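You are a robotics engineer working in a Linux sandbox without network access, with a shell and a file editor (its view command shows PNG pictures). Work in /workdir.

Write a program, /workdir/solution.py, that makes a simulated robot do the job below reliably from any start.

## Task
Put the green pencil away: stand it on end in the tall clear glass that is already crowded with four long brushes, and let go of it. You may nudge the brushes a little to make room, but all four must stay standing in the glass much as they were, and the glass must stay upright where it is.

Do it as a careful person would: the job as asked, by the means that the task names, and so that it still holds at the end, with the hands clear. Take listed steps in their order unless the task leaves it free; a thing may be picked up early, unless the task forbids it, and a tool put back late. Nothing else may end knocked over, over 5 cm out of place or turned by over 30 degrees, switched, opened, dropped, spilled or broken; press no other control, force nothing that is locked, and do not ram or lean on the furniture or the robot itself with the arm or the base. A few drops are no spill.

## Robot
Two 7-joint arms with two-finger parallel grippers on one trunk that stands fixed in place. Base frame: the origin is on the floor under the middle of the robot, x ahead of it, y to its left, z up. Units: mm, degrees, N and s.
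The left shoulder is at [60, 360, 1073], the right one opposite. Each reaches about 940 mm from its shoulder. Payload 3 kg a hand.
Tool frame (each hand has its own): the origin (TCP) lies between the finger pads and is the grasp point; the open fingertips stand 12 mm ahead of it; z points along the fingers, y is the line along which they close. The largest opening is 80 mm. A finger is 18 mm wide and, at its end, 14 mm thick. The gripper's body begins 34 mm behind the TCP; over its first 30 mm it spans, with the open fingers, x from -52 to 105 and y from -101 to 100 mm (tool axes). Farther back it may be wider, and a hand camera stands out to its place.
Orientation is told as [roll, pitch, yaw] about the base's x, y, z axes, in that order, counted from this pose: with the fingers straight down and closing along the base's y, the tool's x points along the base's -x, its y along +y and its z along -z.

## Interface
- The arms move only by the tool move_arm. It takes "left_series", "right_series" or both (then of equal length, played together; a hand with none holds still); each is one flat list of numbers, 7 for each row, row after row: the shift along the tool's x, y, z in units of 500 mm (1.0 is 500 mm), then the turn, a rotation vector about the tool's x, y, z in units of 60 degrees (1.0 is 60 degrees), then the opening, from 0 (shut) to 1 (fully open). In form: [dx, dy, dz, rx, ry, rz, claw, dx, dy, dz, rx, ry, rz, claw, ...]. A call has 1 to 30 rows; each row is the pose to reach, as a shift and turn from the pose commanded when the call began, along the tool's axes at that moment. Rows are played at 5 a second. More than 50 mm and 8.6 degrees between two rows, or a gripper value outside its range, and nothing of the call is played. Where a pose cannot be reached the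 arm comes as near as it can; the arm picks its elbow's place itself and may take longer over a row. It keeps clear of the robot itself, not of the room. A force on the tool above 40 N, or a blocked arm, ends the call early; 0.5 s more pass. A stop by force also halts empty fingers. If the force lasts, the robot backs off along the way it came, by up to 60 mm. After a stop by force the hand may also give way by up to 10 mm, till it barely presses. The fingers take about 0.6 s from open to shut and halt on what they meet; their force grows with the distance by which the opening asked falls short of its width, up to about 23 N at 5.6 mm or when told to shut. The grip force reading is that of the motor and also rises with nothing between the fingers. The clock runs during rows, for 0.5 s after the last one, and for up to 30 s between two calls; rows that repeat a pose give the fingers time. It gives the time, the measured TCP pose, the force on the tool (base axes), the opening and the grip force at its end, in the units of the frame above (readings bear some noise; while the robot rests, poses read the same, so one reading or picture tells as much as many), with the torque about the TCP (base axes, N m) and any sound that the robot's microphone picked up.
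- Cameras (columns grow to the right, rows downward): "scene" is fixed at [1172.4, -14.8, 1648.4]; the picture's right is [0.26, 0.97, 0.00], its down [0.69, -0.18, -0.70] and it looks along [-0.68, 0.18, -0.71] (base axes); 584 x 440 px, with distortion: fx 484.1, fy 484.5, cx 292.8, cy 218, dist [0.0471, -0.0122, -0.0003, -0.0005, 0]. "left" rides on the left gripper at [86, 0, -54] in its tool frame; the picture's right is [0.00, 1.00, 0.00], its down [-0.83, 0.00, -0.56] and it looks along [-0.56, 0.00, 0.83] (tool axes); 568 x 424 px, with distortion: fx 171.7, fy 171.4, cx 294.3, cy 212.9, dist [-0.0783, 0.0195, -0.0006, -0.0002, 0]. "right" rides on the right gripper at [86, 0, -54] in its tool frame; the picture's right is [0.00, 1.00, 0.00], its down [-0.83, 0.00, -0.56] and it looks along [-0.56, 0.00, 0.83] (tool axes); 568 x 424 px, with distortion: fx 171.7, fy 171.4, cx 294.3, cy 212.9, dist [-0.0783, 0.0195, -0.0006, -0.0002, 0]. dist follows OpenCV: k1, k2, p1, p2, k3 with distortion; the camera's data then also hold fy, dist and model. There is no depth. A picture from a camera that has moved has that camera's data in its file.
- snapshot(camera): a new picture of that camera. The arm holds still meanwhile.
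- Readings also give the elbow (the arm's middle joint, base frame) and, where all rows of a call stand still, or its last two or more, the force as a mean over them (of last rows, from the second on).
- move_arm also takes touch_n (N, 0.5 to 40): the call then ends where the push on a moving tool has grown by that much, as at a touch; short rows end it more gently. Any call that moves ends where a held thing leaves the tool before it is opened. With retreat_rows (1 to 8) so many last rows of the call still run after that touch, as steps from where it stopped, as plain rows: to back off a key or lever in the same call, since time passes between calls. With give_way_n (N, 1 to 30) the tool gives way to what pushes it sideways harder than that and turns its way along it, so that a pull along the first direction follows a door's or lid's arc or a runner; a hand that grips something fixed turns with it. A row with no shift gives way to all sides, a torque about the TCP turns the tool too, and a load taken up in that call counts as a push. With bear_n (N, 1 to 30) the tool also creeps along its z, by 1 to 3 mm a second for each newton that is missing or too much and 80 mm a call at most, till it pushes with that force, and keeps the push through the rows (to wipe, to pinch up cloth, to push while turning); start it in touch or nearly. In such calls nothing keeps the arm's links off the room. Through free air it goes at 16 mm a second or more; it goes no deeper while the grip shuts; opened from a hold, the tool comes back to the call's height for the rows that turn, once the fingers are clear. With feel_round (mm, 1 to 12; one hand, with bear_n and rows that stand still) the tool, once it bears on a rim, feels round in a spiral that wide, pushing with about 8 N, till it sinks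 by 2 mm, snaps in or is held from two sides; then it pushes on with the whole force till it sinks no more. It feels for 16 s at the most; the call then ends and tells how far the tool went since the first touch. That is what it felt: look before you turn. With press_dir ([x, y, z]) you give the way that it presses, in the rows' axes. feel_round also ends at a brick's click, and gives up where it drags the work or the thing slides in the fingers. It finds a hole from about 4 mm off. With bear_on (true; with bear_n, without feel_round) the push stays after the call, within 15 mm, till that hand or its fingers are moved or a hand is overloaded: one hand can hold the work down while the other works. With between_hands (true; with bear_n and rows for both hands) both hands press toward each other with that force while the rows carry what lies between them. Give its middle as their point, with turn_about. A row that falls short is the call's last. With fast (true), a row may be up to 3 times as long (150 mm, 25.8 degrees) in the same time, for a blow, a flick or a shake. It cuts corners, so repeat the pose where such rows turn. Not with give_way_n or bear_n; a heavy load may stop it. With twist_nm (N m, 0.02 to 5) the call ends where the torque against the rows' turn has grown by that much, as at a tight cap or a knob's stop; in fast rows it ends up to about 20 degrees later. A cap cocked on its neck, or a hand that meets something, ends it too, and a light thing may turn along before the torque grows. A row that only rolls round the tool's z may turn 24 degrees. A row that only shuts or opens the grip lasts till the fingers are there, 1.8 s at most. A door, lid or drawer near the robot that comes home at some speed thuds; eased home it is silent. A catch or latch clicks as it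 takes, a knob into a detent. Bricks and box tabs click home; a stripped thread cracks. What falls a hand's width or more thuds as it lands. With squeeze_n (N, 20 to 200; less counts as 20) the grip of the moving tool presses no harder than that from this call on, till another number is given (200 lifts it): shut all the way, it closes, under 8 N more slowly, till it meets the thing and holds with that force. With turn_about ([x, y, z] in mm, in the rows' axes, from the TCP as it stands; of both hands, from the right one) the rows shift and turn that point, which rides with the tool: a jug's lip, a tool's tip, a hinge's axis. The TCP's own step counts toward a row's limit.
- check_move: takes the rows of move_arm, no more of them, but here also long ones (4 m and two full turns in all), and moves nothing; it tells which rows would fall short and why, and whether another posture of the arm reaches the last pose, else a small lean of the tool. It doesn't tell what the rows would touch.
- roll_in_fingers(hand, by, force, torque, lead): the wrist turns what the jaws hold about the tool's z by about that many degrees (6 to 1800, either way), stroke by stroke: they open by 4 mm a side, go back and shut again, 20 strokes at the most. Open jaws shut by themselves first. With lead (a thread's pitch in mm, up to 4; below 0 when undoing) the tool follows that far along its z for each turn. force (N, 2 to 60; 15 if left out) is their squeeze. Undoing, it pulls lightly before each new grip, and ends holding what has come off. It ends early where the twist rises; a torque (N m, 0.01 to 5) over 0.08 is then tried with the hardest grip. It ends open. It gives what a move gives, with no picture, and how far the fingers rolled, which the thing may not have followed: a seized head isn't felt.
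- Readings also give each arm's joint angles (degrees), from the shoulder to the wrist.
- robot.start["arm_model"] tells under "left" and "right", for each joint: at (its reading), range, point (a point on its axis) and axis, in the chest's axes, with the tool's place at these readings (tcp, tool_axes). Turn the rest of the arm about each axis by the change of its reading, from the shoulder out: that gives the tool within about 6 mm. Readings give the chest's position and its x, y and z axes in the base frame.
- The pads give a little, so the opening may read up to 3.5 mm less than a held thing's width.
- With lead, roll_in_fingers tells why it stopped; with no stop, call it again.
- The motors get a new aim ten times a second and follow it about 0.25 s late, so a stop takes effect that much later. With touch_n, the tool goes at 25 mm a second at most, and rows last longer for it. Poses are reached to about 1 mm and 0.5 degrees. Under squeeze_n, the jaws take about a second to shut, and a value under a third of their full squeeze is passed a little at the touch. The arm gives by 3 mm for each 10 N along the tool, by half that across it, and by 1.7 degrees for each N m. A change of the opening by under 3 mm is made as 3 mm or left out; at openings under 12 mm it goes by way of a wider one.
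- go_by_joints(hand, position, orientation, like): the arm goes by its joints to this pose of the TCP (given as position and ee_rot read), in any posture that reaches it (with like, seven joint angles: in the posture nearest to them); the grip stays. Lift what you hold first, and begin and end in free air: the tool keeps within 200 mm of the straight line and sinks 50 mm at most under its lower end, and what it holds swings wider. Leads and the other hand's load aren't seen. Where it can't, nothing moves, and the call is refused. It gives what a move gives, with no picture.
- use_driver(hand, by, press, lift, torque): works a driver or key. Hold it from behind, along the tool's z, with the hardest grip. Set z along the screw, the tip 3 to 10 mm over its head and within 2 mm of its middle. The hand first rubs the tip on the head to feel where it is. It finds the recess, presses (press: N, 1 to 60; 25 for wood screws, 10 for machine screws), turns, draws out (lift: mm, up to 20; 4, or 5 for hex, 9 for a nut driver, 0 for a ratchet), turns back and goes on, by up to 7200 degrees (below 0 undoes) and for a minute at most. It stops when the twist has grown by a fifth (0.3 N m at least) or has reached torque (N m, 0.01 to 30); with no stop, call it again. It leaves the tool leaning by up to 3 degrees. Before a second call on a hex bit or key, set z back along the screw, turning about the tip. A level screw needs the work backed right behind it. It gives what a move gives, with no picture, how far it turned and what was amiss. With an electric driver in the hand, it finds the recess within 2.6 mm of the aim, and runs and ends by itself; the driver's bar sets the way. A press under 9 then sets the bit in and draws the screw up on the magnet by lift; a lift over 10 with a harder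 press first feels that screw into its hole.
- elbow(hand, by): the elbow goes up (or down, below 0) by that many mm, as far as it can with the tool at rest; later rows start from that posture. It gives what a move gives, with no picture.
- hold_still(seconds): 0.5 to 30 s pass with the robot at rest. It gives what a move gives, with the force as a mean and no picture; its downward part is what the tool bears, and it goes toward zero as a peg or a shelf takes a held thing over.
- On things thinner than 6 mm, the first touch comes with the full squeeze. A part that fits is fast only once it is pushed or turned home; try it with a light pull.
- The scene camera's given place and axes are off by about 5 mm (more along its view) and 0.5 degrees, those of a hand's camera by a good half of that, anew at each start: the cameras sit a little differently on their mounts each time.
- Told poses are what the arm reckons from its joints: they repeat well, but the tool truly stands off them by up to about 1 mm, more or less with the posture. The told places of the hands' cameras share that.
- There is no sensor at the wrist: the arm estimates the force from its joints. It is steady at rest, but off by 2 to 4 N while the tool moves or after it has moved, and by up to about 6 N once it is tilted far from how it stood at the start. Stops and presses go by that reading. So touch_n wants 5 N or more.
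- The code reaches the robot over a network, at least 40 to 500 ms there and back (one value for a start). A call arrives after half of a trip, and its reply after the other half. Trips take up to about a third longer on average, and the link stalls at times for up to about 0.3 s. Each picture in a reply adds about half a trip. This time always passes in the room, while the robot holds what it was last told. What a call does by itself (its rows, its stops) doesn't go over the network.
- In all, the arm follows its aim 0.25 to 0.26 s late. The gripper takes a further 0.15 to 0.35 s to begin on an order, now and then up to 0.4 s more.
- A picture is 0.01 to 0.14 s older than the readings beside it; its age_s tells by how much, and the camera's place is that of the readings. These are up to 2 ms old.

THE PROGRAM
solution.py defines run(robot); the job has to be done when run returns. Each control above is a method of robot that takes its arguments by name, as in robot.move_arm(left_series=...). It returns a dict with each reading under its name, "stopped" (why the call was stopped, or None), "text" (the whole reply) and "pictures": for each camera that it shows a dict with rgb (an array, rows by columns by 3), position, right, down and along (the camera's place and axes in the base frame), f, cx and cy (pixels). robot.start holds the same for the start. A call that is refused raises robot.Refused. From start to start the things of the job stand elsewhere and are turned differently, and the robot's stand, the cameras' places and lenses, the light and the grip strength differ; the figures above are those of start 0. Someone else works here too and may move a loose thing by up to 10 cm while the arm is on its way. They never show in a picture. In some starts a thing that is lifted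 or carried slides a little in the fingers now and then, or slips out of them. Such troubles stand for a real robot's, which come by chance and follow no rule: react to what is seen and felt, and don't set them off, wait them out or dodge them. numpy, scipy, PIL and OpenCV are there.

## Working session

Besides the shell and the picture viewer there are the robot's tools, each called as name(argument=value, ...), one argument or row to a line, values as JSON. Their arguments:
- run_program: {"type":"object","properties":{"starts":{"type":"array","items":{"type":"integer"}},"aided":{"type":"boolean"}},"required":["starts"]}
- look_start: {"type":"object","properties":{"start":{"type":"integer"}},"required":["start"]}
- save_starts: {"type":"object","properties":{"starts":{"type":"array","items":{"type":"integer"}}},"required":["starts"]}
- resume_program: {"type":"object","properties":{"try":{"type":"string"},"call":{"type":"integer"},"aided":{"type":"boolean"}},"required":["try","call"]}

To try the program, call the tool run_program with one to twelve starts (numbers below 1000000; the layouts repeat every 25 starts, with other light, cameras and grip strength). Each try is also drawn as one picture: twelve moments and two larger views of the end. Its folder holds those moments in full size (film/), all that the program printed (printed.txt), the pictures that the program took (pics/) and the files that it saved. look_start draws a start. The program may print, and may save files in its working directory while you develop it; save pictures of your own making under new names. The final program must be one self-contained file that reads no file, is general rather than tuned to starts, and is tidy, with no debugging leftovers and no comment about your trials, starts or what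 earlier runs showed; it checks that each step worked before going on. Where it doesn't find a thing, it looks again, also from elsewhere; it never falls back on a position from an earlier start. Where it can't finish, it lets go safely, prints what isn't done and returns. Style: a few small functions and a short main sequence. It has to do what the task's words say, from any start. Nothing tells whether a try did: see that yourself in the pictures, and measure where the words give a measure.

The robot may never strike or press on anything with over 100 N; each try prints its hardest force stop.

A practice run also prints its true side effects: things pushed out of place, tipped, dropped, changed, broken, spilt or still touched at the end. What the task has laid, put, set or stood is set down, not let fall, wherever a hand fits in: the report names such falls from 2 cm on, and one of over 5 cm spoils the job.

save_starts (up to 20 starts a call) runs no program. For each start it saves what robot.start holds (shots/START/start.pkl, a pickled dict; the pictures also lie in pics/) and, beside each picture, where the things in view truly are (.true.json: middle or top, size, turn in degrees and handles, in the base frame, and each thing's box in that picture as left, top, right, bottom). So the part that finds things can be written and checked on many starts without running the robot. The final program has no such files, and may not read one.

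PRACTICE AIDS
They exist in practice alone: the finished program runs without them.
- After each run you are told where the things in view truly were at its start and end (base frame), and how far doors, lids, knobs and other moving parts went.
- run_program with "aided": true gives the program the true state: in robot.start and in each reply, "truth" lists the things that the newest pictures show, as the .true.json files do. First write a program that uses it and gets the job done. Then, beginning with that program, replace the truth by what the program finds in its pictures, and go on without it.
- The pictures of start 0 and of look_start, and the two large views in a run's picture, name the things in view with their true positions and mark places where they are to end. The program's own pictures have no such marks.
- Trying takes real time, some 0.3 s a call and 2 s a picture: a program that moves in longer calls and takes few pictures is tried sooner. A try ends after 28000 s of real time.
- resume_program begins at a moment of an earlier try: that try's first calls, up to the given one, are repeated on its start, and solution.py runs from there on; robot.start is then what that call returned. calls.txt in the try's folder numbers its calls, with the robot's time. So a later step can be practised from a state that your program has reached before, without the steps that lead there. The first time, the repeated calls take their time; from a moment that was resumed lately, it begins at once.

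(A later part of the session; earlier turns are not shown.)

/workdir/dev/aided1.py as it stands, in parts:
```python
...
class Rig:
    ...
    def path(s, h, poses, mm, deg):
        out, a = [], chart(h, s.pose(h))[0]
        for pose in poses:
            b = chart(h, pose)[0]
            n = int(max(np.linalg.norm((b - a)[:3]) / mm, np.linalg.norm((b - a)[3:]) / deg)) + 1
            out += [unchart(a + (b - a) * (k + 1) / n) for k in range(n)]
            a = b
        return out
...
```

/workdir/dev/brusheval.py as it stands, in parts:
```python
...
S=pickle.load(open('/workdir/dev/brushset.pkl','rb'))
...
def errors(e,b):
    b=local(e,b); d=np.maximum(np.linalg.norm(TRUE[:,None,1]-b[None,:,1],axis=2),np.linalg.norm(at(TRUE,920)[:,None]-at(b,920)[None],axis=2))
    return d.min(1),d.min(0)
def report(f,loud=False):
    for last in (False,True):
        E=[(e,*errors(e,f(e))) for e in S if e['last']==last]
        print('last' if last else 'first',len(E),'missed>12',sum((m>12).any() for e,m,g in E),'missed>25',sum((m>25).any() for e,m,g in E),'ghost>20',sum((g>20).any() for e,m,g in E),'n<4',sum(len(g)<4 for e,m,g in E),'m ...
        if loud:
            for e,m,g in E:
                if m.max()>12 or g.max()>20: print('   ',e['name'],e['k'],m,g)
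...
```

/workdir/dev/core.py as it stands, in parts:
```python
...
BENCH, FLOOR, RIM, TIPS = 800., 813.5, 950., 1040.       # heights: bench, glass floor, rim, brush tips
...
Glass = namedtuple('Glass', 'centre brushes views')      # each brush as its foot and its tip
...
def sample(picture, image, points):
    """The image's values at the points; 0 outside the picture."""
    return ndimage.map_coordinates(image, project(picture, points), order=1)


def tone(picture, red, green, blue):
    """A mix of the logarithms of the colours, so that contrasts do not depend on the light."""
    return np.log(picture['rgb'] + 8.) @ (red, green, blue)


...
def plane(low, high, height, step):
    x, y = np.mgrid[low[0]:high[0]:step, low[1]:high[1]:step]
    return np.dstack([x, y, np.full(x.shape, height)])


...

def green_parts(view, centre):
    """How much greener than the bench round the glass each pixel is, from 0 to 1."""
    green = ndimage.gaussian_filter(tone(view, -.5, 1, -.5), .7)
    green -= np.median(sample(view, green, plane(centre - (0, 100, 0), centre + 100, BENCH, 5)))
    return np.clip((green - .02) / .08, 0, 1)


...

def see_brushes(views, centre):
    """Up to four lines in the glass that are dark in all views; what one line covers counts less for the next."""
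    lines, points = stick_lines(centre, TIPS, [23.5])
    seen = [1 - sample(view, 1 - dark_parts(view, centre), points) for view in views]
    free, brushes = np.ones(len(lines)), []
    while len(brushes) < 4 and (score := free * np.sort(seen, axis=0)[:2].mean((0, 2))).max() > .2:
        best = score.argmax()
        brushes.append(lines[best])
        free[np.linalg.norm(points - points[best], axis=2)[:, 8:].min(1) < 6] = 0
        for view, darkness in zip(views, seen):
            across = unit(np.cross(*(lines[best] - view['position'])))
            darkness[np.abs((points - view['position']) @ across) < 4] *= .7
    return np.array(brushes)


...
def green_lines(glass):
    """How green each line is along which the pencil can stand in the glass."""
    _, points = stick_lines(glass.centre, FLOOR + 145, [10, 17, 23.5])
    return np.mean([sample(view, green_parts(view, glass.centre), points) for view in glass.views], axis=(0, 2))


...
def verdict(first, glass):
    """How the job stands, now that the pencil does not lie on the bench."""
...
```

```bash
cd /workdir; cat dev/core.py | sed -n 420,820p
```

```text
    """Ways to take the pencil by its eraser end and stand it in the glass, with so much room to spare."""
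    for detour, (hand, slant, seat) in product((False, True), options):
        grip = grip_pose(on(pencil, HOLD), pencil.along, -UP, slant)
        if failures(grip, failed) or leeway(hand, grip) < 11 + spare or not finger_room(grip, bench):
            continue
        held, above = in_tool(grip, pencil), [carrying(hand, seat, bench, grip.p[1])] if detour else []
        route = [raised(grip, 70), *above, carrying(hand, seat, bench, 0), aloft(hand, seat, HIGH, 710),
                 raised(seat, 165)]
        if (path_gap(hand, approach(hand, grip), glass) > 20 + spare and path_gap(hand, route[-3:], glass, held) > 1
                and path_gap(hand, route[:-2], glass, held) > 25 + spare):
            yield Plan('direct', hand, grip, held, route + [seat])


def awkwardness(hand, grip, opening, glass, failed):
    """How poor a pose at the bench is for reach and for room beside the glass; infinite if it will not do."""
    if (spare := leeway(hand, grip)) < 6 or (gap := path_gap(hand, approach(hand, grip), glass, None, opening)) < 2:
        return np.inf
    return max(0, 29 - spare) + max(0, 35 - gap) ** 2 / 10 + 30 * failures(grip, failed)


def ranked(entries):
    """The choices in (cost, choice) entries that have a finite cost, cheapest first."""
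    return [choice for cost, choice in sorted(entries, key=lambda entry: entry[0]) if cost < np.inf]


def relay_grips(pencil, glass, bench, taker, failed):
    """Grips anywhere along the pencil, each with a cost that is low where the fingers come down on bare bench."""
    for hand, way, spot, slant in product(SIDE, (1, -1), SPOTS, SLANTS):
        grip = grip_pose(on(pencil, spot), way * pencil.along, -UP, slant)
        cost = awkwardness(hand, grip, 28, glass, failed) + abs(spot - 86) / 6 + abs(slant) / 4 + 10 * (hand != taker)
        yield cost - 3 * min(finger_room(grip, bench), 15), Plan('relay', hand, grip, in_tool(grip, pencil), [])


def drag_plans(pencil, glass, bench, failed):
    """Ways to draw the pencil out of a tight or far place with one fingertip of the open hand, each with its cost."""
    for pull in map(level, range(0, 360, 15)):
        way = np.linspace(0, PULL * pull, 7)
        gaps = [min(110, line_gap(pencil, glass.centre + BENCH * UP - shift[None])) for shift in way]
        if min(gaps) < min(gaps[0], 60) - 1 or (on(pencil, LENGTH / 2) + way[-1])[0] < bench.edge + 35:
            continue
        for spot, aside, hand, slant in product(SPOTS, np.outer((47, -47), np.cross(UP, pull)), SIDE, SLANTS):
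            middle = on(pencil, spot) - 5 * pull + aside
            grip = grip_pose(middle, -np.copysign(1, slant) * pull, -UP, slant)
            cost = awkwardness(hand, grip, 80, glass, failed) + abs(spot - 86) / 6
            cost += way[-1, 0] - gaps[-1] - min(bench.room(middle + aside + way), 20)
            yield cost, Plan('drag', hand, grip, None, [Pose(grip.p + way[-1], grip.R)])


def effort(hand, start, goal):
    change = chart(hand, goal) - chart(hand, start)
    return np.hypot(*change[:2]) + abs(change[5])


def free_lies(glass, bench, options):
    """Places for the pencil on bare bench, each with a cost that is low where the way on to the glass is easy."""
    for x, y, angle in product(range(625, 876, 25), range(-450, 551, 50), range(0, 360, 15)):
        lie = Pencil(np.array([x, y, BENCH + 4]) - LENGTH / 2 * level(angle), level(angle))
        space = bench.room(on(lie, np.arange(-20, LENGTH + 5, 12)))
        if space > 30 and line_gap(lie, glass.centre[None] + BENCH * UP) > 110:
            cost = line_gap(lie, shoulder(options[0].hand)[None]) / 2
            for rank, (hand, slant, seat) in enumerate(options[:4]):
                grip = grip_pose(on(lie, HOLD), lie.along, -UP, slant)
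                if leeway(hand, grip) > 30:
                    cost = min(cost, rank + effort(hand, grip, seat) / 15)
            yield cost - min(space, 80) / 2, lie


def relay_plans(taking, lies, glass, failed, high):
    """Ways to lay the pencil down elsewhere, low over the bench or high over the glass, each with its cost."""
    _, hand, grip, held, _ = taking
    found, margin = [], min(15, .7 * path_gap(hand, approach(hand, grip), glass, held))
    for cost, lie in lies:
        axes = turn((heading(lie.along) - heading(grip.R @ held.along)) * UP) @ grip.R
        lay = Pose(lie.end - axes @ held.end, axes)
        if leeway(hand, lay) > 20:
            found.append((cost + effort(hand, grip, lay) / 20 + 30 * failures(lay, failed) + 20 * high, lay))
    found.sort(key=lambda entry: entry[0])
    for rank in np.unique(np.geomspace(1, len(found), 60).astype(int)) if found else ():
        cost, lay = found[rank - 1]
        detour = [*approach(hand, grip)[1::-1], *approach(hand, lay)[:2]] if high else []
        route = [raised(grip, 30), *detour, raised(lay, 30)]
        if path_gap(hand, approach(hand, lay), glass) > 25 and path_gap(hand, route, glass, held) > margin:
            yield cost, taking._replace(route=route + [lay])


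# ---------------------------------------------------------------- moving

class Rig:
    """The robot and its last readings, moved by poses in the base frame."""

    def __init__(self, robot):
        self.robot, self.now, self.claw = robot, robot.start, dict.fromkeys(SIDE, 1.)
        self.taken = None                                # the plan by which the pencil is held

    def pose(self, hand):
        axes = Rotation.from_euler('xyz', self.now[hand + '_ee_rot'], degrees=True).as_matrix() @ FINGERS_DOWN
        return Pose(np.array(self.now[hand + '_position'], float), axes)

    def series(self, hand, path):
        (p0, R0), last, rows = self.pose(hand), np.zeros(3), []
        for p, R in path:
            spin = Rotation.from_matrix(R0.T @ R).as_rotvec(degrees=True)
            last = spin if np.linalg.norm(spin - last) < 180 else spin - 360 * unit(spin)    # on past a half turn
            rows += [*(p - p0) @ R0 / 500, *last / 60, self.claw[hand]]
        return {hand + '_series': list(map(float, rows))}

    def reaches(self, hand, *poses):
        path = between(hand, [self.pose(hand), *poses], 300, 40)
        try:
            return 'every row is in reach' in self.robot.check_move(**self.series(hand, path))['text']
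        except self.robot.Refused:
            return False

    def move(self, hand, *poses, step=40, exact=True, **touch):
        """Go through the poses; with touch_n, end early at a touch and tell whether there was one."""
        path = between(hand, [self.pose(hand), *poses], step, 7)
        for part in (path[first:first + 24] for first in range(0, len(path), 24)):
            self.now = self.robot.move_arm(**self.series(hand, part), **touch)
            if self.taken and not self.holds():
                raise Mishap('the pencil has slipped out of the fingers')
            if self.now['stopped']:
                if touch and 'force on the tool changed' in self.now['stopped']:
                    return True
                raise Mishap(self.now['stopped'])
            miss = chart(hand, self.pose(hand)) - chart(hand, part[-1])
            if exact and (np.linalg.norm(miss[:3]) > 8 or np.linalg.norm(wrap(miss[3:])) > 5):
                raise Mishap('the arm fell short of its pose')
        return False

    def rest(self, hand):
        """Go to the waiting place by the joints, which also brings the elbow back to its usual place."""
        place, yaw = [500, 420 * SIDE[hand], 1170], -35 * SIDE[hand]
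        try:
            self.now = self.robot.go_by_joints(hand=hand, position=place, orientation=[0, 0, yaw], like=RESTING)
        except self.robot.Refused:
            self.move(hand, Pose(np.array(place), turn(yaw * UP) @ FINGERS_DOWN))
        if self.now['stopped']:
            raise Mishap(self.now['stopped'])

    def grip(self, hand, opening):
        self.claw[hand], self.taken = opening / 80, None
        self.now = self.robot.move_arm(**self.series(hand, [self.pose(hand)] * 5))

    def holds(self):
        slipped = 'left the tool' in (self.now['stopped'] or '')
        return self.taken and self.now[self.taken.hand + '_opening'] > 3 and not slipped

    def look(self, camera):
        return self.robot.snapshot(camera=camera)['pictures'][camera]


def rise(rig, hand):
    """Go up to the travel height, or as near to it as the arm can."""
    pose = rig.pose(hand)
    height, leave, straight = (CLEAR, backed, 70) if pose.R[2, 2] < -.7 else (HIGH, raised, 160)
    if pose.p[2] < height - 10:
        free = leave(pose, min(height - pose.p[2], straight))
        rig.move(hand, free, aloft(hand, free, height, 700), exact=False)


def park(rig, hand):
    """Rise, then go and wait in front of the bench."""
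    rise(rig, hand)
    if np.abs(np.subtract(rig.now[hand + '_joint angles'], RESTING)).max() > 10:
        rig.rest(hand)


def views_around(rig, point):
    """Three pictures from above the point, a third of a turn apart, by the nearer hand."""
    hand, other = sorted(SIDE, key=lambda side: np.linalg.norm(point - shoulder(side)))
    park(rig, other)
    rig.claw[hand], views = 1., []
    for wrist in (90, -30, -150)[::1 if wrist_turn(hand, rig.pose(hand)) > -60 else -1]:
        yaw = heading(point - shoulder(hand)) + SIDE[hand] * wrist
        rig.move(hand, aloft(hand, Pose(point, turn(yaw * UP) @ FINGERS_DOWN)))
        views.append(rig.look(hand))
    return views


def lookouts(rig, scene):
    """Pictures to search in: the scene camera's, then those from places all along the bench."""
    yield [scene]
    for y in (0, 280, -280, 520, -520):
        yield views_around(rig, np.array([720., y, 0]))


def find_glass(rig, scene, known):
    """The glass, measured from right above it; if it has been seen already, that place is looked at first."""
    guesses = (see_rim(pictures, *AREA, 2) for pictures in lookouts(rig, scene))
    for guess, score in chain([(known.centre, 1)] if known else [], guesses):
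        if score > .28 and (glass := see_glass(views_around(rig, guess), guess)):
            return glass
    return None


def alike(pencil, others):
    return [other for other in others
            if np.linalg.norm(other.end - pencil.end) < 25 and other.along @ pencil.along > .99]


def find_pencil(rig, scene):
    """The pencil, measured from right above it, and the pictures taken there."""
    for pictures in lookouts(rig, scene):
        score, guess, _ = max(map(green_streak, pictures), key=lambda streak: streak[0])
        if score > .5:
            views = views_around(rig, guess)
            near, far = (list(filter(None, map(see_pencil, group))) for group in (views, pictures))
            for pencil in near:
                if len(alike(pencil, near + far)) > 1:
                    end, along = np.mean(alike(pencil, near), axis=0)
                    return Pencil(end, unit(along)), views
    return None, []


def confirmed(rig, plans):
    """Those of the first few plans whose poses the arm says it can reach."""
    return (plan for plan in islice(plans, 40) if rig.reaches(plan.hand, *approach(plan.hand, plan.grip), *plan.route))


def choose_plan(rig, pencil, glass, bench, failed):
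    """A plan to take the pencil straight to the glass, else to a place that allows it, else a step that way.

    Lifting it level over the glass comes last: that leads along the bench's edge, over which it might fall.
    """
    options, steps = [], []
    for high, options in product((False, True), shortlists(glass, failed)):
        for plan in confirmed(rig, direct_plans(pencil, glass, bench, options, failed, 0)):
            return plan
        lies = [(cost, lie) for cost, lie in free_lies(glass, bench, options) if not alike(lie, [pencil])]
        grips = ranked(relay_grips(pencil, glass, bench, options[0].hand, failed))
        for rank, taking in enumerate(confirmed(rig, grips)):
            for cost, plan in islice(relay_plans(taking, lies, glass, failed, high), 6):
                onward = direct_plans(in_room(plan.route[-1], plan.held), glass, bench, options, failed, 7)
                if any(confirmed(rig, onward)) and any(confirmed(rig, [plan])):
                    return plan
                steps.append((cost + rank, plan))
    drags = ranked(drag_plans(pencil, glass, bench, failed)) if options else []
    return next(chain(confirmed(rig, ranked(steps)), confirmed(rig, drags)), None)


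def lower(rig, hand, pose):
    """Go down gently till something is met; tell whether it was."""
    return rig.move(hand, raised(pose, -8), step=2, touch_n=5)


def reach_down(rig, hand, grip, opening, highest):
    """Bring the fingertips down to the bench, or on to a thing that is lower than `highest`."""
    rig.claw[hand] = opening / 80
    above, before, _ = approach(hand, grip)
    rig.move(hand, above)
    if not rig.move(hand, before, raised(grip, 18), touch_n=12) and not lower(rig, hand, grip):
        rig.move(hand, grip)
    if rig.pose(hand).p[2] > grip.p[2] + highest:
        raise Mishap('something is in the way of the hand')


def drag(rig, plan):
    reach_down(rig, plan.hand, plan.grip, 80, 10)
    p, R = rig.pose(plan.hand)
    end = Pose(p + plan.route[0].p - plan.grip.p, R)
    rig.move(plan.hand, end, step=5, exact=False, bear_n=6, press_dir=(-UP @ R).tolist())


def pick_up(rig, plan):
    reach_down(rig, plan.hand, plan.grip, 28, 5)
    rig.grip(plan.hand, 0)
    if not 4 < rig.now[plan.hand + '_opening'] < 10:
        rig.grip(plan.hand, 28)
        raise Mishap('the fingers did not shut on the pencil')
    rig.taken = plan


def lay_down(rig, hand, route):
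    rig.move(hand, *route[:-1], raised(route[-1], 18))
    if not lower(rig, hand, route[-1]) and route[-1] is not rig.taken.grip:
        raise Mishap('no bench was felt under the pencil')
    rig.grip(hand, 24)


def check_hang(rig, plan):
    """By how much the pencil has pivoted in the fingers, as the other hand's camera sees it."""
    other = min(SIDE, key=lambda side: side == plan.hand)
    rig.claw[other] = 1.
    rig.move(other, watching(other, rig.pose(plan.hand)))
    sag = see_sag(rig.look(other), rig.pose(plan.hand), plan.held)
    park(rig, other)
    if sag is None or abs(sag) > 15:
        raise Mishap('the pencil does not hang in the fingers as it should')
    return sag if abs(sag) > 1 else 0


def check_glass(rig, scene, glass):
    """Make sure that the scene camera does not see the glass elsewhere than it did."""
    (before, was), (after, now) = (see_rim([picture], glass.centre - 150, glass.centre + 150, 1)
                                   for picture in (scene, rig.look('scene')))
    if min(was, now) > .4 and np.linalg.norm(after - before) > 5:
        raise Mishap('the glass has moved')


def stand_in_glass(rig, plan, scene, glass):
    """See how the pencil hangs, turn it upright over the glass, lower it to the floor and let go."""
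    hand = plan.hand
    rig.move(hand, *plan.route[1:-3])
    sag = check_hang(rig, plan)
    check_glass(rig, scene, glass)
    top, hover, seat = plan.route[-3:] = [Pose(p, R @ turn([0, -sag, 0])) for p, R in plan.route[-3:]]
    rig.move(hand, top, hover, step=30)
    if rig.move(hand, raised(seat, 14), step=10, touch_n=8):
        raise Mishap('something is in the way in the glass')
    lower(rig, hand, seat)
    rig.grip(hand, 15)
    rig.move(hand, raised(seat, 40), step=8)
    rig.move(hand, hover, top)


def carry_out(rig, plan, scene, glass, failed):
    failed.append(plan.grip)                             # till the pencil is in the fingers
    if plan.kind == 'drag':
        return drag(rig, plan)
    pick_up(rig, plan)
    failed.pop()
    rig.move(plan.hand, plan.route[0], step=15)
    if plan.kind == 'relay':
        return lay_down(rig, plan.hand, plan.route[1:])
    return stand_in_glass(rig, plan, scene, glass)


def put_back(rig, plan):
    """Carry the pencil back the way it came, if the arm can, and lay it where it lay."""
    nearest = np.argmin([np.linalg.norm(pose.p - rig.pose(plan.hand).p) for pose in plan.route[:-1]])
    back = [*plan.route[nearest::-1], plan.grip]
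    if not rig.reaches(plan.hand, *back):
        park(rig, plan.hand)
        back = approach(plan.hand, plan.grip)
    lay_down(rig, plan.hand, back)


def clear_hands(rig):
    """Park both hands, after putting the pencil back if it is still held."""
    if rig.holds():
        put_back(rig, rig.taken)
    rig.taken = None
    for hand in SIDE:
        park(rig, hand)


# ---------------------------------------------------------------- the job

def verdict(first, glass):
    """How the job stands, now that the pencil does not lie on the bench."""
    if not pencil_stands_in(glass, first):
        return 'Not done: the pencil was found neither on the bench nor in the glass.'
    shifts = np.linalg.norm(first.brushes[:, None, 1] - glass.brushes[:, 1], axis=2).min(1)
    if np.linalg.norm(glass.centre - first.centre) > 15:
        return 'The pencil stands in the glass, but the glass is not where it was.'
    if len(glass.brushes) < 4 or shifts.max() > 25:
        return 'The pencil stands in the glass, but not all four brushes are seen as they were.'
    return 'Done: the pencil stands in the glass, and the brushes are as they were.'


def put_pencil_away(rig):
    """Look, then act, round after round, till the pencil is seen in the glass; tell how it ended."""
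    first, failed = None, []
    for _ in range(ROUNDS):
        try:
            clear_hands(rig)
            scene = rig.look('scene')
            if not (glass := find_glass(rig, scene, first)):
                return 'Not done: the glass of brushes was not found.'
            first = first or glass
            put_away = pencil_stands_in(glass, first) and not any(map(see_pencil, [scene, *glass.views]))
            pencil, views = (None, []) if put_away else find_pencil(rig, scene)
            if not pencil:
                return verdict(first, glass)
            clear_hands(rig)
            bench = see_bench([scene, *views, *glass.views], pencil, glass)
            if not (plan := choose_plan(rig, pencil, glass, bench, failed)):
                return 'Not done: no safe way was found to take the pencil to the glass.'
            carry_out(rig, plan, scene, glass, failed)
        except (Mishap, rig.robot.Refused) as why:
            print('Trying again:', why)
            if rig.holds():
                failed.append(rig.taken.route[-1])
    return 'Not done: the pencil has not been seen standing in the glass.'


def run(robot):
    rig = Rig(robot)
    print(put_pencil_away(rig))
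    try:
        clear_hands(rig)
    except (Mishap, robot.Refused) as why:
        print('The hands could not be cleared:', why)
```

```bash
cd /workdir; cat dev/brusheval.py; ls dev | head -80
```

```text
import sys,pickle,numpy as np
sys.path.insert(0,'/workdir/dev')
import core
from core import *
np.set_printoptions(suppress=True,precision=1,linewidth=200)
S=pickle.load(open('/workdir/dev/brushset.pkl','rb'))
def local(e,b): return (b-e['centre'])@turn(e['yaw']*UP)
# true middles in the glass's frame, from layout 12
MID=(np.array([(802,-78,926),(796,-68,926),(780,-62,926),(769,-69,924)])-(782,-84,0))@turn(-2*UP)
def at(b,z): return b[:,0]+((z-b[:,0,2])/(b[:,1,2]-b[:,0,2]))[:,None]*(b[:,1]-b[:,0])
allb=np.concatenate([local(e,e['brushes']) for e in S if not e['last']])
TRUE=np.array([np.median(allb[np.linalg.norm(at(allb,m[2])-m,axis=1)<4],axis=0) for m in MID])
def errors(e,b):
    b=local(e,b); d=np.maximum(np.linalg.norm(TRUE[:,None,1]-b[None,:,1],axis=2),np.linalg.norm(at(TRUE,920)[:,None]-at(b,920)[None],axis=2))
    return d.min(1),d.min(0)
def report(f,loud=False):
    for last in (False,True):
        E=[(e,*errors(e,f(e))) for e in S if e['last']==last]
        print('last' if last else 'first',len(E),'missed>12',sum((m>12).any() for e,m,g in E),'missed>25',sum((m>25).any() for e,m,g in E),'ghost>20',sum((g>20).any() for e,m,g in E),'n<4',sum(len(g)<4 for e,m,g in E),'mean',np.mean([m.mean() for e,m,g in E]).round(2))
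        if loud:
            for e,m,g in E:
                if m.max()>12 or g.max()>20: print('   ',e['name'],e['k'],m,g)
if __name__=='__main__':
    print(TRUE); report(lambda e:e['brushes'],True)
aided1.py
aided2.py
base.py
brush5.py
brusheval.py
brushset.pkl
brushset.py
brushvar.py
build.sh
bv0.pkl
bv1.pkl
bvrep.py
cache_glass.py
case100.py
case16.py
case16b.py
case38.py
case62.py
case62b.py
chk.py
core.py
core_v1.py
core_v10.py
core_v11.py
core_v12.py
core_v2.py
core_v3.py
core_v4.py
core_v5.py
core_v6.py
core_v7.py
core_v8.py
core_v9.py
cover.py
cover2.py
cover3.py
crop.py
drop.py
eraser.py
final_v11.py
final_views.py
fingers.py
geo.py
green2.py
green3.py
harness.py
held.py
m.txt
margins.py
out.png
out29.png
prelude.py
putback.py
regl.py
sag300.py
see.py
slips.py
slips2.py
standing.py
standing2.pkl
standing2.py
track.py
vis.py
why.py
why2.py
why3.py
why4.py
```

```bash
cd /workdir; cat > dev/brushmask.py <<'EOF'
import sys
sys.path.insert(0,'/workdir/dev')
from brusheval import *
import core
print(S[0].keys())
def mk(lo,wd):
    def dp(view,centre):
        dark = ndimage.black_tophat(ndimage.gaussian_filter(tone(view, 0, 1, 0), .5), 15)
        d=np.clip(dark/.6,0,1)
        if lo is None: return d
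        green = ndimage.gaussian_filter(tone(view, -.5, 1, -.5), .7)
        green -= np.median(sample(view, green, plane(centre - (0, 100, 0), centre + 100, BENCH, 5)))
        return d*(1-np.clip((green-lo)/wd,0,1))
    return dp
for lo,wd in eval(sys.argv[1]):
    core.dark_parts=mk(lo,wd)
    print('mask',lo,wd,flush=True)
    report(lambda e:core.see_brushes(e['views'],e['centre']))
EOF
(timeout 560 python3 dev/brushmask.py "[(None,None),(.1,.08)]" > /tmp/bm0.txt 2>&1 &) ; timeout 560 python3 dev/brushmask.py "[(.06,.08),(.15,.1)]" > /tmp/bm1.txt 2>&1; sleep 5; cat /tmp/bm0.txt /tmp/bm1.txt
```

```text
dict_keys(['name', 'k', 'last', 'yaw', 'centre', 'views', 'brushes', 'scene', 'layout'])
mask None None
first 113 missed>12 3 missed>25 0 ghost>20 0 n<4 0 mean 3.13
last 109 missed>12 22 missed>25 0 ghost>20 17 n<4 0 mean 3.95
mask 0.1 0.08
first 113 missed>12 4 missed>25 0 ghost>20 0 n<4 0 mean 3.17
last 109 missed>12 10 missed>25 0 ghost>20 3 n<4 0 mean 3.51
dict_keys(['name', 'k', 'last', 'yaw', 'centre', 'views', 'brushes', 'scene', 'layout'])
mask 0.06 0.08
first 113 missed>12 6 missed>25 0 ghost>20 0 n<4 0 mean 3.25
last 109 missed>12 11 missed>25 0 ghost>20 3 n<4 0 mean 3.63
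mask 0.15 0.1
first 113 missed>12 3 missed>25 0 ghost>20 0 n<4 0 mean 3.14
last 109 missed>12 15 missed>25 0 ghost>20 9 n<4 0 mean 3.7
```

```bash
cd /workdir; python3 - <<'EOF'
s=open('dev/core.py').read()
a=s.index('def green_parts(view, centre):'); b=s.index('def see_brushes(')
s=s[:a]+'''def extra_green(view, centre):
    """How much greener each pixel is than the bench round the glass."""
    green = ndimage.gaussian_filter(tone(view, -.5, 1, -.5), .7)
    return green - np.median(sample(view, green, plane(centre - (0, 100, 0), centre + 100, BENCH, 5)))


def dark_parts(view, centre):
    """How much each pixel looks like part of a thin dark thing that is not green, from 0 to 1."""
    dark = ndimage.black_tophat(ndimage.gaussian_filter(tone(view, 0, 1, 0), .5), 15)
    return np.interp(dark, (0, .6), (0, 1)) * np.interp(extra_green(view, centre), (.1, .18), (1, 0))


'''+s[b:]
old="""    return np.mean([sample(view, green_parts(view, glass.centre), points) for view in glass.views], axis=(0, 2))
"""
new="""    greens = [np.interp(extra_green(view, glass.centre), (.02, .1), (0, 1)) for view in glass.views]
    return np.mean([sample(view, green, points) for view, green in zip(glass.views, greens)], axis=(0, 2))
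"""
assert old in s
s=s.replace(old,new)
open('dev/core.py','w').write(s)
EOF
awk 'length>120' dev/core.py; grep -n green_parts dev/core.py; python3 -m pyflakes dev/core.py 2>&1 | head
cat > dev/brushchk.py <<'EOF'
import sys
sys.path.insert(0,'/workdir/dev')
from brusheval import *
import core, core_v12
B={}
def f(e):
    B[id(e)]=core.see_brushes(e['views'],e['centre']); return B[id(e)]
report(f,True)
# verdicts
names={}
for e in S: names.setdefault(e['name'],[]).append(e)
from collections import Counter
C=Counter(); dmax=0
for n,es in names.items():
    fs=[e for e in es if not e['last']]; ls=[e for e in es if e['last']]
    if fs and ls:
        g0=Glass(fs[0]['centre'],B[id(fs[0])],fs[0]['views']); g1=Glass(ls[-1]['centre'],B[id(ls[-1])],ls[-1]['views'])
        v=core.verdict(g0,g1); C[v]+=1
        if not v.startswith('Done'): print(n,v)
        if C.total()<5: dmax=max(dmax,np.abs(core.green_lines(g1)-core_v12.green_lines(g1)).max())
print(C,dmax)
EOF
timeout 570 python3 dev/brushchk.py
```

```text
python3.13: No module named pyflakes
first 113 missed>12 4 missed>25 0 ghost>20 0 n<4 0 mean 3.17
    runs/029_start16 0 [ 3.8  5.8  3.7 14. ] [7.8 3.8 5.8 3.7]
    runs/032_start48 0 [ 1.6  0.6  2.7 14.8] [ 1.6 14.8  0.6  2.7]
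    runs/045_start444 0 [ 3.7  8.   4.2 16.3] [8.  3.7 4.2 5.2]
    runs/049_start466 0 [15.2  4.2  3.7  5. ] [3.7 5.  4.2 7.8]
last 109 missed>12 10 missed>25 0 ghost>20 3 n<4 0 mean 3.51
    runs/029_start23 1 [ 3.2  3.4  6.  12.2] [12.2  3.2  3.4  6. ]
    runs/032_start48 1 [ 1.3  0.6  2.1 12.2] [ 1.3 12.2  0.6  2.1]
    runs/032_start91 2 [18.8 11.   8.6 14.1] [11.  18.8  8.6 17.2]
    runs/043_start405 3 [ 3.7  2.7 10.2  7.9] [ 2.7  7.9  3.7 53.9]
    runs/045_start437 2 [ 3.9 13.8  1.1  2.7] [ 2.7  3.9 49.6  1.1]
    runs/045_start441 3 [15.6 13.8  6.   6.6] [13.8 15.6  6.   6.6]
    runs/045_start446 3 [ 2.5  6.1  2.6 13.5] [ 2.5  2.6  6.1 13.5]
    runs/045_start448 4 [ 2.1  0.6  2.7 15.2] [ 2.1  0.6 15.2  2.7]
    runs/046_start455 2 [3.7 0.3 9.  7.9] [ 0.3  7.9  3.7 55. ]
    runs/049_start462 2 [ 2.2  3.4  3.9 13.8] [9.9 3.4 2.2 3.9]
    runs/049_start466 3 [12.  13.8  5.3  9. ] [13.8  9.   5.3 12. ]
    runs/049_start473 2 [ 2.1  0.6  6.5 12.6] [ 2.1  0.6 12.6  6.5]
Counter({'Done: the pencil stands in the glass, and the brushes are as they were.': 107}) 1.6653345369377348e-16
```

```bash
cd /workdir; cat > dev/brushmask2.py <<'EOF'
import sys
sys.path.insert(0,'/workdir/dev')
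from brusheval import *
import core
def mk(lo,hi):
    def dp(view,centre):
        dark = ndimage.black_tophat(ndimage.gaussian_filter(tone(view, 0, 1, 0), .5), 15)
        d=np.clip(dark/.6,0,1)
        if lo is None: return d
        return d*np.interp(core.extra_green(view,centre),(lo,hi),(1,0))
    return dp
sel=[e for e in S if not e['last'] and e['layout'] in (16,17,19,21,23)]
print(len(sel))
for lo,hi in [(None,None),(.1,.18),(.12,.2),(.15,.25)]:
    core.dark_parts=mk(lo,hi)
    print('mask',lo,hi,flush=True)
    for e in sel:
        m,g=errors(e,core.see_brushes(e['views'],e['centre']))
        if m.max()>9: print('   ',e['name'],m,g)
EOF
timeout 570 python3 dev/brushmask2.py
```

```text
25
mask None None
    runs/029_start16 [ 3.8  5.8  3.7 14. ] [7.8 3.8 5.8 3.7]
    runs/032_start48 [ 1.6  0.6  2.7 14.8] [ 1.6 14.8  0.6  2.7]
    runs/044_start416 [ 6.4  5.8 10.4  5.7] [10.4  5.7  6.4  5.8]
    runs/044_start417 [1.9 9.9 4.  6.5] [4.  9.9 6.5 1.9]
    runs/045_start444 [ 3.7  8.   4.2 16.3] [8.  3.7 4.2 5.2]
mask 0.1 0.18
    runs/029_start16 [ 3.8  5.8  3.7 14. ] [7.8 3.8 5.8 3.7]
    runs/032_start48 [ 1.6  0.6  2.7 14.8] [ 1.6 14.8  0.6  2.7]
    runs/044_start416 [ 6.4  5.8 10.4  5.7] [10.4  5.7  6.4  5.8]
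    runs/044_start417 [1.9 9.9 4.  6.5] [4.  9.9 6.5 1.9]
    runs/045_start444 [ 3.7  8.   4.2 16.3] [8.  3.7 4.2 5.2]
    runs/049_start466 [15.2  4.2  3.7  5. ] [3.7 5.  4.2 7.8]
mask 0.12 0.2
    runs/029_start16 [ 3.8  5.8  3.7 14. ] [7.8 3.8 5.8 3.7]
    runs/032_start48 [ 1.6  0.6  2.7 14.8] [ 1.6 14.8  0.6  2.7]
    runs/044_start416 [ 6.4  5.8 10.4  5.7] [10.4  5.7  6.4  5.8]
    runs/044_start417 [1.9 9.9 4.  6.5] [4.  9.9 6.5 1.9]
    runs/045_start444 [ 3.7  8.   4.2 16.3] [8.  3.7 4.2 5.2]
mask 0.15 0.25
    runs/029_start16 [ 3.8  5.8  3.7 14. ] [7.8 3.8 5.8 3.7]
    runs/032_start48 [ 1.6  0.6  2.7 14.8] [ 1.6 14.8  0.6  2.7]
    runs/044_start416 [ 6.4  5.8 10.4  5.7] [10.4  5.7  6.4  5.8]
    runs/044_start417 [1.9 9.9 4.  6.5] [4.  9.9 6.5 1.9]
    runs/045_start444 [ 3.7  8.   4.2 16.3] [8.  3.7 4.2 5.2]
```

```bash
cd /workdir; sed -i 's/(\.1, \.18), (1, 0))/(.12, .2), (1, 0))/' dev/core.py; grep -n "(1, 0))" dev/core.py; timeout 570 python3 dev/brushchk.py; cp dev/core.py dev/core_v13.py; cp dev/core.py solution.py; md5sum solution.py
```

```text
247:    return np.interp(dark, (0, .6), (0, 1)) * np.interp(extra_green(view, centre), (.12, .2), (1, 0))
first 113 missed>12 3 missed>25 0 ghost>20 0 n<4 0 mean 3.14
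    runs/029_start16 0 [ 3.8  5.8  3.7 14. ] [7.8 3.8 5.8 3.7]
    runs/032_start48 0 [ 1.6  0.6  2.7 14.8] [ 1.6 14.8  0.6  2.7]
    runs/045_start444 0 [ 3.7  8.   4.2 16.3] [8.  3.7 4.2 5.2]
last 109 missed>12 14 missed>25 0 ghost>20 7 n<4 0 mean 3.61
    runs/029_start23 1 [ 3.2  3.4  1.8 12.2] [12.2  3.2  3.4  1.8]
    runs/032_start48 1 [ 1.3  0.6  2.1 12.2] [ 1.3 12.2  0.6  2.1]
    runs/032_start55 2 [17.4  2.6  4.   7.3] [ 2.6  7.3  4.  53.9]
    runs/032_start91 2 [18.8 11.   8.6 14.1] [11.  18.8  8.6 17.2]
    runs/043_start405 3 [ 3.7  2.7 10.2  7.9] [ 2.7  7.9  3.7 53.9]
    runs/044_start412 4 [ 2.3  1.9 15.7  2.7] [ 2.7  2.3  1.9 41.5]
    runs/045_start437 2 [ 1.3 14.5  1.1  2.7] [ 2.7  1.3 49.6  1.1]
    runs/045_start441 3 [15.6 13.8  6.   6.6] [13.8 15.6  6.   6.6]
    runs/045_start446 3 [ 2.5  6.1  2.6 13.5] [ 2.5  2.6  6.1 13.5]
    runs/045_start448 4 [ 2.1  0.6  2.7 15.2] [ 2.1  0.6 15.2  2.7]
    runs/046_start455 2 [3.7 0.3 9.  7.9] [ 0.3  7.9  3.7 52.5]
    runs/047_start458 3 [17.4  2.7  3.2  2.9] [ 3.2  2.7  2.9 37.8]
    runs/049_start462 2 [ 2.2  3.4  3.9 13.8] [9.9 3.4 2.2 3.9]
    runs/049_start466 3 [12.  13.8  5.3  9. ] [13.8  9.   5.3 12. ]
    runs/049_start473 2 [ 2.1  0.6  6.5 12.6] [ 2.1  0.6 12.6  6.5]
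    runs/051_start483 3 [16.4  3.1  3.2 11.6] [ 3.1  3.2 11.9 58.1]
Counter({'Done: the pencil stands in the glass, and the brushes are as they were.': 107}) 1.6653345369377348e-16
7e985d754df15e2d2f0d9dcebe35b55d  solution.py
```

run_program(
  starts=[487,488,489,490,491,492,493,494,495,496,497,498],
)

```text
start 487: the program ran to its end; ended at 329 s after 155 calls; force stops 0; side effects: none; picture: runs/053_start487/film.png
truly, at the start (base frame, mm): pencil middle [740.0, -20.0, 804.0], turned -9.0 degrees; tall glass middle [782.0, -84.0, 875.0], turned -2.0 degrees; art brush middle [802.0, -78.0, 926.0], turned 16.0 degrees; art brush middle [796.0, -68.0, 926.0], turned 48.0 degrees; art brush middle [780.0, -62.0, 926.0], turned 96.0 degrees; art brush middle [769.0, -69.0, 924.0], turned 92.0 degrees
truly, at the end (base frame, mm): pencil middle [786.0, -102.0, 899.0], turned 81.0 degrees; tall glass middle [782.0, -84.0, 875.0], turned -2.0 degrees; art brush middle [802.0, -78.0, 926.0], turned 16.0 degrees; art brush middle [796.0, -68.0, 926.0], turned 48.0 degrees; art brush middle [780.0, -62.0, 926.0], turned 96.0 degrees; art brush middle [769.0, -69.0, 924.0], turned 92.0 degrees
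truly, parts that move: engraver emergency stop slides from 0 (shut) to 6 (open) mm: 0 at the start, 0 to 0 on the way, 0 at the end
Trying again: the fingers did not shut on the pencil
Trying again: the pencil has slipped out of the fingers
Done: the pencil stands in the glass, and the brushes are as they were.

start 488: the program ran to its end; ended at 314 s after 129 calls; force stops 0; side effects: none; picture: runs/053_start488/film.png
truly, at the start (base frame, mm): pencil middle [779.0, 81.0, 804.0], turned -48.0 degrees; tall glass middle [741.0, 231.0, 875.0], turned 65.0 degrees; art brush middle [744.0, 252.0, 926.0], turned 84.0 degrees; art brush middle [732.0, 251.0, 926.0], turned 115.0 degrees; art brush middle [720.0, 237.0, 926.0], turned 163.0 degrees; art brush middle [722.0, 225.0, 924.0], turned 160.0 degrees; eraser middle [714.0, -250.0, 806.0], turned -90.0 degrees
truly, at the end (base frame, mm): pencil middle [754.0, 220.0, 899.0], turned 124.0 degrees; tall glass middle [741.0, 231.0, 875.0], turned 65.0 degrees; art brush middle [744.0, 252.0, 926.0], turned 84.0 degrees; art brush middle [732.0, 251.0, 926.0], turned 115.0 degrees; art brush middle [720.0, 237.0, 926.0], turned 163.0 degrees; art brush middle [722.0, 225.0, 924.0], turned 160.0 degrees
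truly, parts that move: engraver emergency stop slides from 0 (shut) to 6 (open) mm: 0 at the start, 0 to 0 on the way, 0 at the end; engraver hood turns from 0 (shut) to 135 (open) degrees: -0 at the start, -0 to -0 on the way, -0 at the end; engraver park button slides from 0 (shut) to 3 (open) mm: -0 at the start, -0 to -0 on the way, -0 at the end; engraver start button slides from 0 (shut) to 3 (open) mm: -0 at the start, -0 to -0 on the way, -0 at the end
Done: the pencil stands in the glass, and the brushes are as they were.

start 489: the program ran to its end; ended at 166 s after 64 calls; force stops 0; side effects: none; picture: runs/053_start489/film.png
truly, at the start (base frame, mm): pencil middle [818.0, 177.0, 804.0], turned 71.0 degrees; tall glass middle [684.0, 270.0, 875.0], turned -140.0 degrees; art brush middle [673.0, 252.0, 926.0], turned -121.0 degrees; art brush middle [684.0, 248.0, 926.0], turned -90.0 degrees; art brush middle [700.0, 255.0, 926.0], turned -42.0 degrees; art brush middle [704.0, 268.0, 924.0], turned -45.0 degrees
truly, at the end (base frame, mm): pencil middle [682.0, 287.0, 899.0], turned -89.0 degrees; tall glass middle [684.0, 270.0, 875.0], turned -140.0 degrees; art brush middle [673.0, 252.0, 926.0], turned -121.0 degrees; art brush middle [684.0, 248.0, 926.0], turned -90.0 degrees; art brush middle [700.0, 255.0, 926.0], turned -42.0 degrees; art brush middle [704.0, 268.0, 924.0], turned -45.0 degrees
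truly, parts that move: engraver emergency stop slides from 0 (shut) to 6 (open) mm: 0 at the start, 0 to 0 on the way, 0 at the end
Trying again: the pencil has slipped out of the fingers
Done: the pencil stands in the glass, and the brushes are as they were.

start 490: the program ran to its end; ended at 111 s after 43 calls; force stops 0; side effects: none; picture: runs/053_start490/film.png
truly, at the start (base frame, mm): pencil middle [802.0, 44.0, 804.0], turned 36.0 degrees; tall glass middle [881.0, 269.0, 875.0], turned -123.0 degrees; art brush middle [876.0, 249.0, 926.0], turned -104.0 degrees; art brush middle [888.0, 248.0, 926.0], turned -73.0 degrees; art brush middle [901.0, 260.0, 926.0], turned -25.0 degrees; art brush middle [901.0, 272.0, 924.0], turned -28.0 degrees; eraser middle [750.0, -113.0, 806.0], turned -90.0 degrees
truly, at the end (base frame, mm): pencil middle [865.0, 278.0, 899.0], turned -46.0 degrees; tall glass middle [881.0, 269.0, 875.0], turned -123.0 degrees; art brush middle [876.0, 249.0, 926.0], turned -104.0 degrees; art brush middle [888.0, 248.0, 926.0], turned -73.0 degrees; art brush middle [901.0, 260.0, 926.0], turned -25.0 degrees; art brush middle [901.0, 272.0, 924.0], turned -28.0 degrees
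truly, parts that move: engraver emergency stop slides from 0 (shut) to 6 (open) mm: 0 at the start, 0 to 0 on the way, 0 at the end; engraver hood turns from 0 (shut) to 135 (open) degrees: -0 at the start, -0 to -0 on the way, -0 at the end
Done: the pencil stands in the glass, and the brushes are as they were.

start 491: the program ran to its end; ended at 362 s after 214 calls; force stops 0; side effects: none; picture: runs/053_start491/film.png
truly, at the start (base frame, mm): pencil middle [795.0, -154.0, 804.0], turned 92.0 degrees; tall glass middle [891.0, -44.0, 875.0], turned -173.0 degrees; art brush middle [872.0, -53.0, 926.0], turned -154.0 degrees; art brush middle [879.0, -62.0, 926.0], turned -123.0 degrees; art brush middle [897.0, -65.0, 926.0], turned -75.0 degrees; art brush middle [906.0, -57.0, 924.0], turned -78.0 degrees; eraser middle [759.0, -250.0, 806.0], turned -90.0 degrees
truly, at the end (base frame, mm): pencil middle [882.0, -32.0, 899.0], turned -59.0 degrees; tall glass middle [891.0, -44.0, 875.0], turned -172.0 degrees; art brush middle [872.0, -53.0, 926.0], turned -154.0 degrees; art brush middle [879.0, -62.0, 926.0], turned -123.0 degrees; art brush middle [897.0, -65.0, 926.0], turned -75.0 degrees; art brush middle [906.0, -57.0, 924.0], turned -78.0 degrees
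The pencil stands in the glass, but not all four brushes are seen as they were.

start 492: the program ran to its end; ended at 177 s after 70 calls; force stops 0; side effects: none; picture: runs/053_start492/film.png
truly, at the start (base frame, mm): pencil middle [726.0, -37.0, 804.0], turned 79.0 degrees; tall glass middle [933.0, 221.0, 875.0], turned -109.0 degrees; art brush middle [932.0, 200.0, 926.0], turned -91.0 degrees; art brush middle [944.0, 202.0, 926.0], turned -60.0 degrees; art brush middle [955.0, 216.0, 926.0], turned -12.0 degrees; art brush middle [951.0, 229.0, 924.0], turned -15.0 degrees
truly, at the end (base frame, mm): pencil middle [913.0, 222.0, 900.0], turned -30.0 degrees; tall glass middle [933.0, 221.0, 875.0], turned -109.0 degrees; art brush middle [932.0, 200.0, 926.0], turned -91.0 degrees; art brush middle [944.0, 202.0, 926.0], turned -60.0 degrees; art brush middle [955.0, 216.0, 926.0], turned -12.0 degrees; art brush middle [951.0, 229.0, 924.0], turned -15.0 degrees
truly, parts that move: engraver emergency stop slides from 0 (shut) to 6 (open) mm: 0 at the start, 0 to 0 on the way, 0 at the end; engraver hood turns from 0 (shut) to 135 (open) degrees: -0 at the start, -0 to -0 on the way, -0 at the end; engraver park button slides from 0 (shut) to 3 (open) mm: -0 at the start, -0 to -0 on the way, -0 at the end; engraver start button slides from 0 (shut) to 3 (open) mm: -0 at the start, -0 to -0 on the way, -0 at the end; right work clamp turns from 0 (shut) to 90 (open) degrees: 90 at the start, 90 to 90 on the way, 90 at the end
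Done: the pencil stands in the glass, and the brushes are as they were.

start 493: the program ran to its end; ended at 114 s after 44 calls; force stops 0; side effects: none; picture: runs/053_start493/film.png
truly, at the start (base frame, mm): pencil middle [697.0, -104.0, 804.0], turned -113.0 degrees; tall glass middle [741.0, 278.0, 875.0], turned -55.0 degrees; art brush middle [758.0, 265.0, 926.0], turned -36.0 degrees; art brush middle [763.0, 276.0, 926.0], turned -5.0 degrees; art brush middle [757.0, 293.0, 926.0], turned 43.0 degrees; art brush middle [745.0, 297.0, 924.0], turned 40.0 degrees
truly, at the end (base frame, mm): pencil middle [731.0, 294.0, 900.0], turned -82.0 degrees; tall glass middle [741.0, 278.0, 875.0], turned -55.0 degrees; art brush middle [723.0, 281.0, 924.0], turned 163.0 degrees; art brush middle [731.0, 266.0, 921.0], turned -151.0 degrees; art brush middle [745.0, 264.0, 921.0], turned -104.0 degrees; art brush middle [757.0, 287.0, 924.0], turned -11.0 degrees
truly, parts that move: engraver emergency stop slides from 0 (shut) to 6 (open) mm: 0 at the start, 0 to 0 on the way, 0 at the end
The pencil stands in the glass, but not all four brushes are seen as they were.

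start 494: the program ran to its end; ended at 496 s after 187 calls; force stops 0; side effects: none; picture: runs/053_start494/film.png
truly, at the start (base frame, mm): pencil middle [719.0, -295.0, 804.0], turned -135.0 degrees; tall glass middle [738.0, -170.0, 875.0], turned -130.0 degrees; art brush middle [730.0, -189.0, 926.0], turned -111.0 degrees; art brush middle [742.0, -191.0, 926.0], turned -80.0 degrees; art brush middle [757.0, -182.0, 926.0], turned -32.0 degrees; art brush middle [758.0, -169.0, 924.0], turned -35.0 degrees
truly, at the end (base frame, mm): pencil middle [1026.0, -306.0, 816.0], turned -8.0 degrees; tall glass middle [738.0, -170.0, 875.0], turned -130.0 degrees; art brush middle [730.0, -189.0, 926.0], turned -111.0 degrees; art brush middle [742.0, -191.0, 926.0], turned -80.0 degrees; art brush middle [757.0, -182.0, 926.0], turned -32.0 degrees; art brush middle [758.0, -169.0, 924.0], turned -35.0 degrees
truly, parts that move: engraver hood turns from 0 (shut) to 135 (open) degrees: -0 at the start, -0 to -0 on the way, -0 at the end
Trying again: the pencil has slipped out of the fingers
Trying again: the pencil has slipped out of the fingers
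Trying again: the pencil has slipped out of the fingers
Trying again: the pencil has slipped out of the fingers
Not done: the pencil was found neither on the bench nor in the glass.

start 495: the program ran to its end; ended at 338 s after 123 calls; force stops 0; side effects: none; picture: runs/053_start495/film.png
truly, at the start (base frame, mm): pencil middle [674.0, -125.0, 804.0], turned 62.0 degrees; tall glass middle [769.0, 325.0, 875.0], turned -69.0 degrees; art brush middle [782.0, 308.0, 926.0], turned -51.0 degrees; art brush middle [789.0, 318.0, 926.0], turned -20.0 degrees; art brush middle [788.0, 335.0, 926.0], turned 28.0 degrees; art brush middle [778.0, 343.0, 924.0], turned 25.0 degrees; eraser middle [750.0, -77.0, 806.0], turned -90.0 degrees
truly, at the end (base frame, mm): pencil middle [767.0, 305.0, 900.0], turned 98.0 degrees; tall glass middle [769.0, 325.0, 875.0], turned -69.0 degrees; art brush middle [782.0, 308.0, 926.0], turned -51.0 degrees; art brush middle [790.0, 318.0, 926.0], turned -20.0 degrees; art brush middle [788.0, 335.0, 926.0], turned 28.0 degrees; art brush middle [778.0, 343.0, 924.0], turned 25.0 degrees
truly, parts that move: engraver emergency stop slides from 0 (shut) to 6 (open) mm: 0 at the start, 0 to 0 on the way, 0 at the end; engraver hood turns from 0 (shut) to 135 (open) degrees: -0 at the start, -0 to -0 on the way, -0 at the end
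Trying again: the pencil has slipped out of the fingers
Trying again: the pencil has slipped out of the fingers
Done: the pencil stands in the glass, and the brushes are as they were.

start 496: the program ran to its end; ended at 337 s after 145 calls; force stops 0; side effects: none; picture: runs/053_start496/film.png
truly, at the start (base frame, mm): pencil middle [922.0, -112.0, 804.0], turned 15.0 degrees; tall glass middle [894.0, 66.0, 875.0], turned -80.0 degrees; art brush middle [904.0, 47.0, 926.0], turned -62.0 degrees; art brush middle [913.0, 55.0, 926.0], turned -30.0 degrees; art brush middle [915.0, 73.0, 926.0], turned 17.0 degrees; art brush middle [906.0, 82.0, 924.0], turned 14.0 degrees
truly, at the end (base frame, mm): pencil middle [874.0, 67.0, 900.0], turned -4.0 degrees; tall glass middle [894.0, 66.0, 875.0], turned -80.0 degrees; art brush middle [904.0, 47.0, 926.0], turned -62.0 degrees; art brush middle [913.0, 55.0, 926.0], turned -31.0 degrees; art brush middle [915.0, 73.0, 926.0], turned 17.0 degrees; art brush middle [906.0, 82.0, 924.0], turned 14.0 degrees
Trying again: the pencil has slipped out of the fingers
Done: the pencil stands in the glass, and the brushes are as they were.

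start 497: the program ran to its end; ended at 180 s after 71 calls; force stops 0; side effects: none; picture: runs/053_start497/film.png
truly, at the start (base frame, mm): pencil middle [826.0, -114.0, 804.0], turned 78.0 degrees; tall glass middle [774.0, 191.0, 875.0], turned 123.0 degrees; art brush middle [758.0, 204.0, 926.0], turned 141.0 degrees; art brush middle [753.0, 194.0, 926.0], turned 172.0 degrees; art brush middle [757.0, 177.0, 926.0], turned -140.0 degrees; art brush middle [769.0, 172.0, 924.0], turned -143.0 degrees
truly, at the end (base frame, mm): pencil middle [787.0, 200.0, 899.0], turned -148.0 degrees; tall glass middle [774.0, 191.0, 875.0], turned 123.0 degrees; art brush middle [758.0, 204.0, 926.0], turned 141.0 degrees; art brush middle [753.0, 194.0, 926.0], turned 172.0 degrees; art brush middle [757.0, 177.0, 926.0], turned -140.0 degrees; art brush middle [769.0, 172.0, 924.0], turned -143.0 degrees; eraser middle [750.0, -359.0, 806.0], turned -90.0 degrees
truly, parts that move: engraver emergency stop slides from 0 (shut) to 6 (open) mm: 0 at the start, 0 to 0 on the way, 0 at the end; engraver hood turns from 0 (shut) to 135 (open) degrees: -0 at the start, -0 to -0 on the way, -0 at the end
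Done: the pencil stands in the glass, and the brushes are as they were.

start 498: the program ran to its end; ended at 408 s after 150 calls; force stops 0; side effects: none; picture: runs/053_start498/film.png
truly, at the start (base frame, mm): pencil middle [798.0, -63.0, 804.0], turned -6.0 degrees; tall glass middle [801.0, 46.0, 875.0], turned -57.0 degrees; art brush middle [817.0, 33.0, 926.0], turned -39.0 degrees; art brush middle [822.0, 43.0, 926.0], turned -7.0 degrees; art brush middle [818.0, 60.0, 926.0], turned 41.0 degrees; art brush middle [806.0, 65.0, 924.0], turned 37.0 degrees
truly, at the end (base frame, mm): pencil middle [791.0, 30.0, 900.0], turned 60.0 degrees; tall glass middle [801.0, 46.0, 875.0], turned -57.0 degrees; art brush middle [817.0, 33.0, 926.0], turned -39.0 degrees; art brush middle [822.0, 43.0, 926.0], turned -7.0 degrees; art brush middle [818.0, 60.0, 926.0], turned 41.0 degrees; art brush middle [806.0, 65.0, 924.0], turned 37.0 degrees
Trying again: the fingers did not shut on the pencil
Trying again: the pencil has slipped out of the fingers
Done: the pencil stands in the glass, and the brushes are as they were.
```

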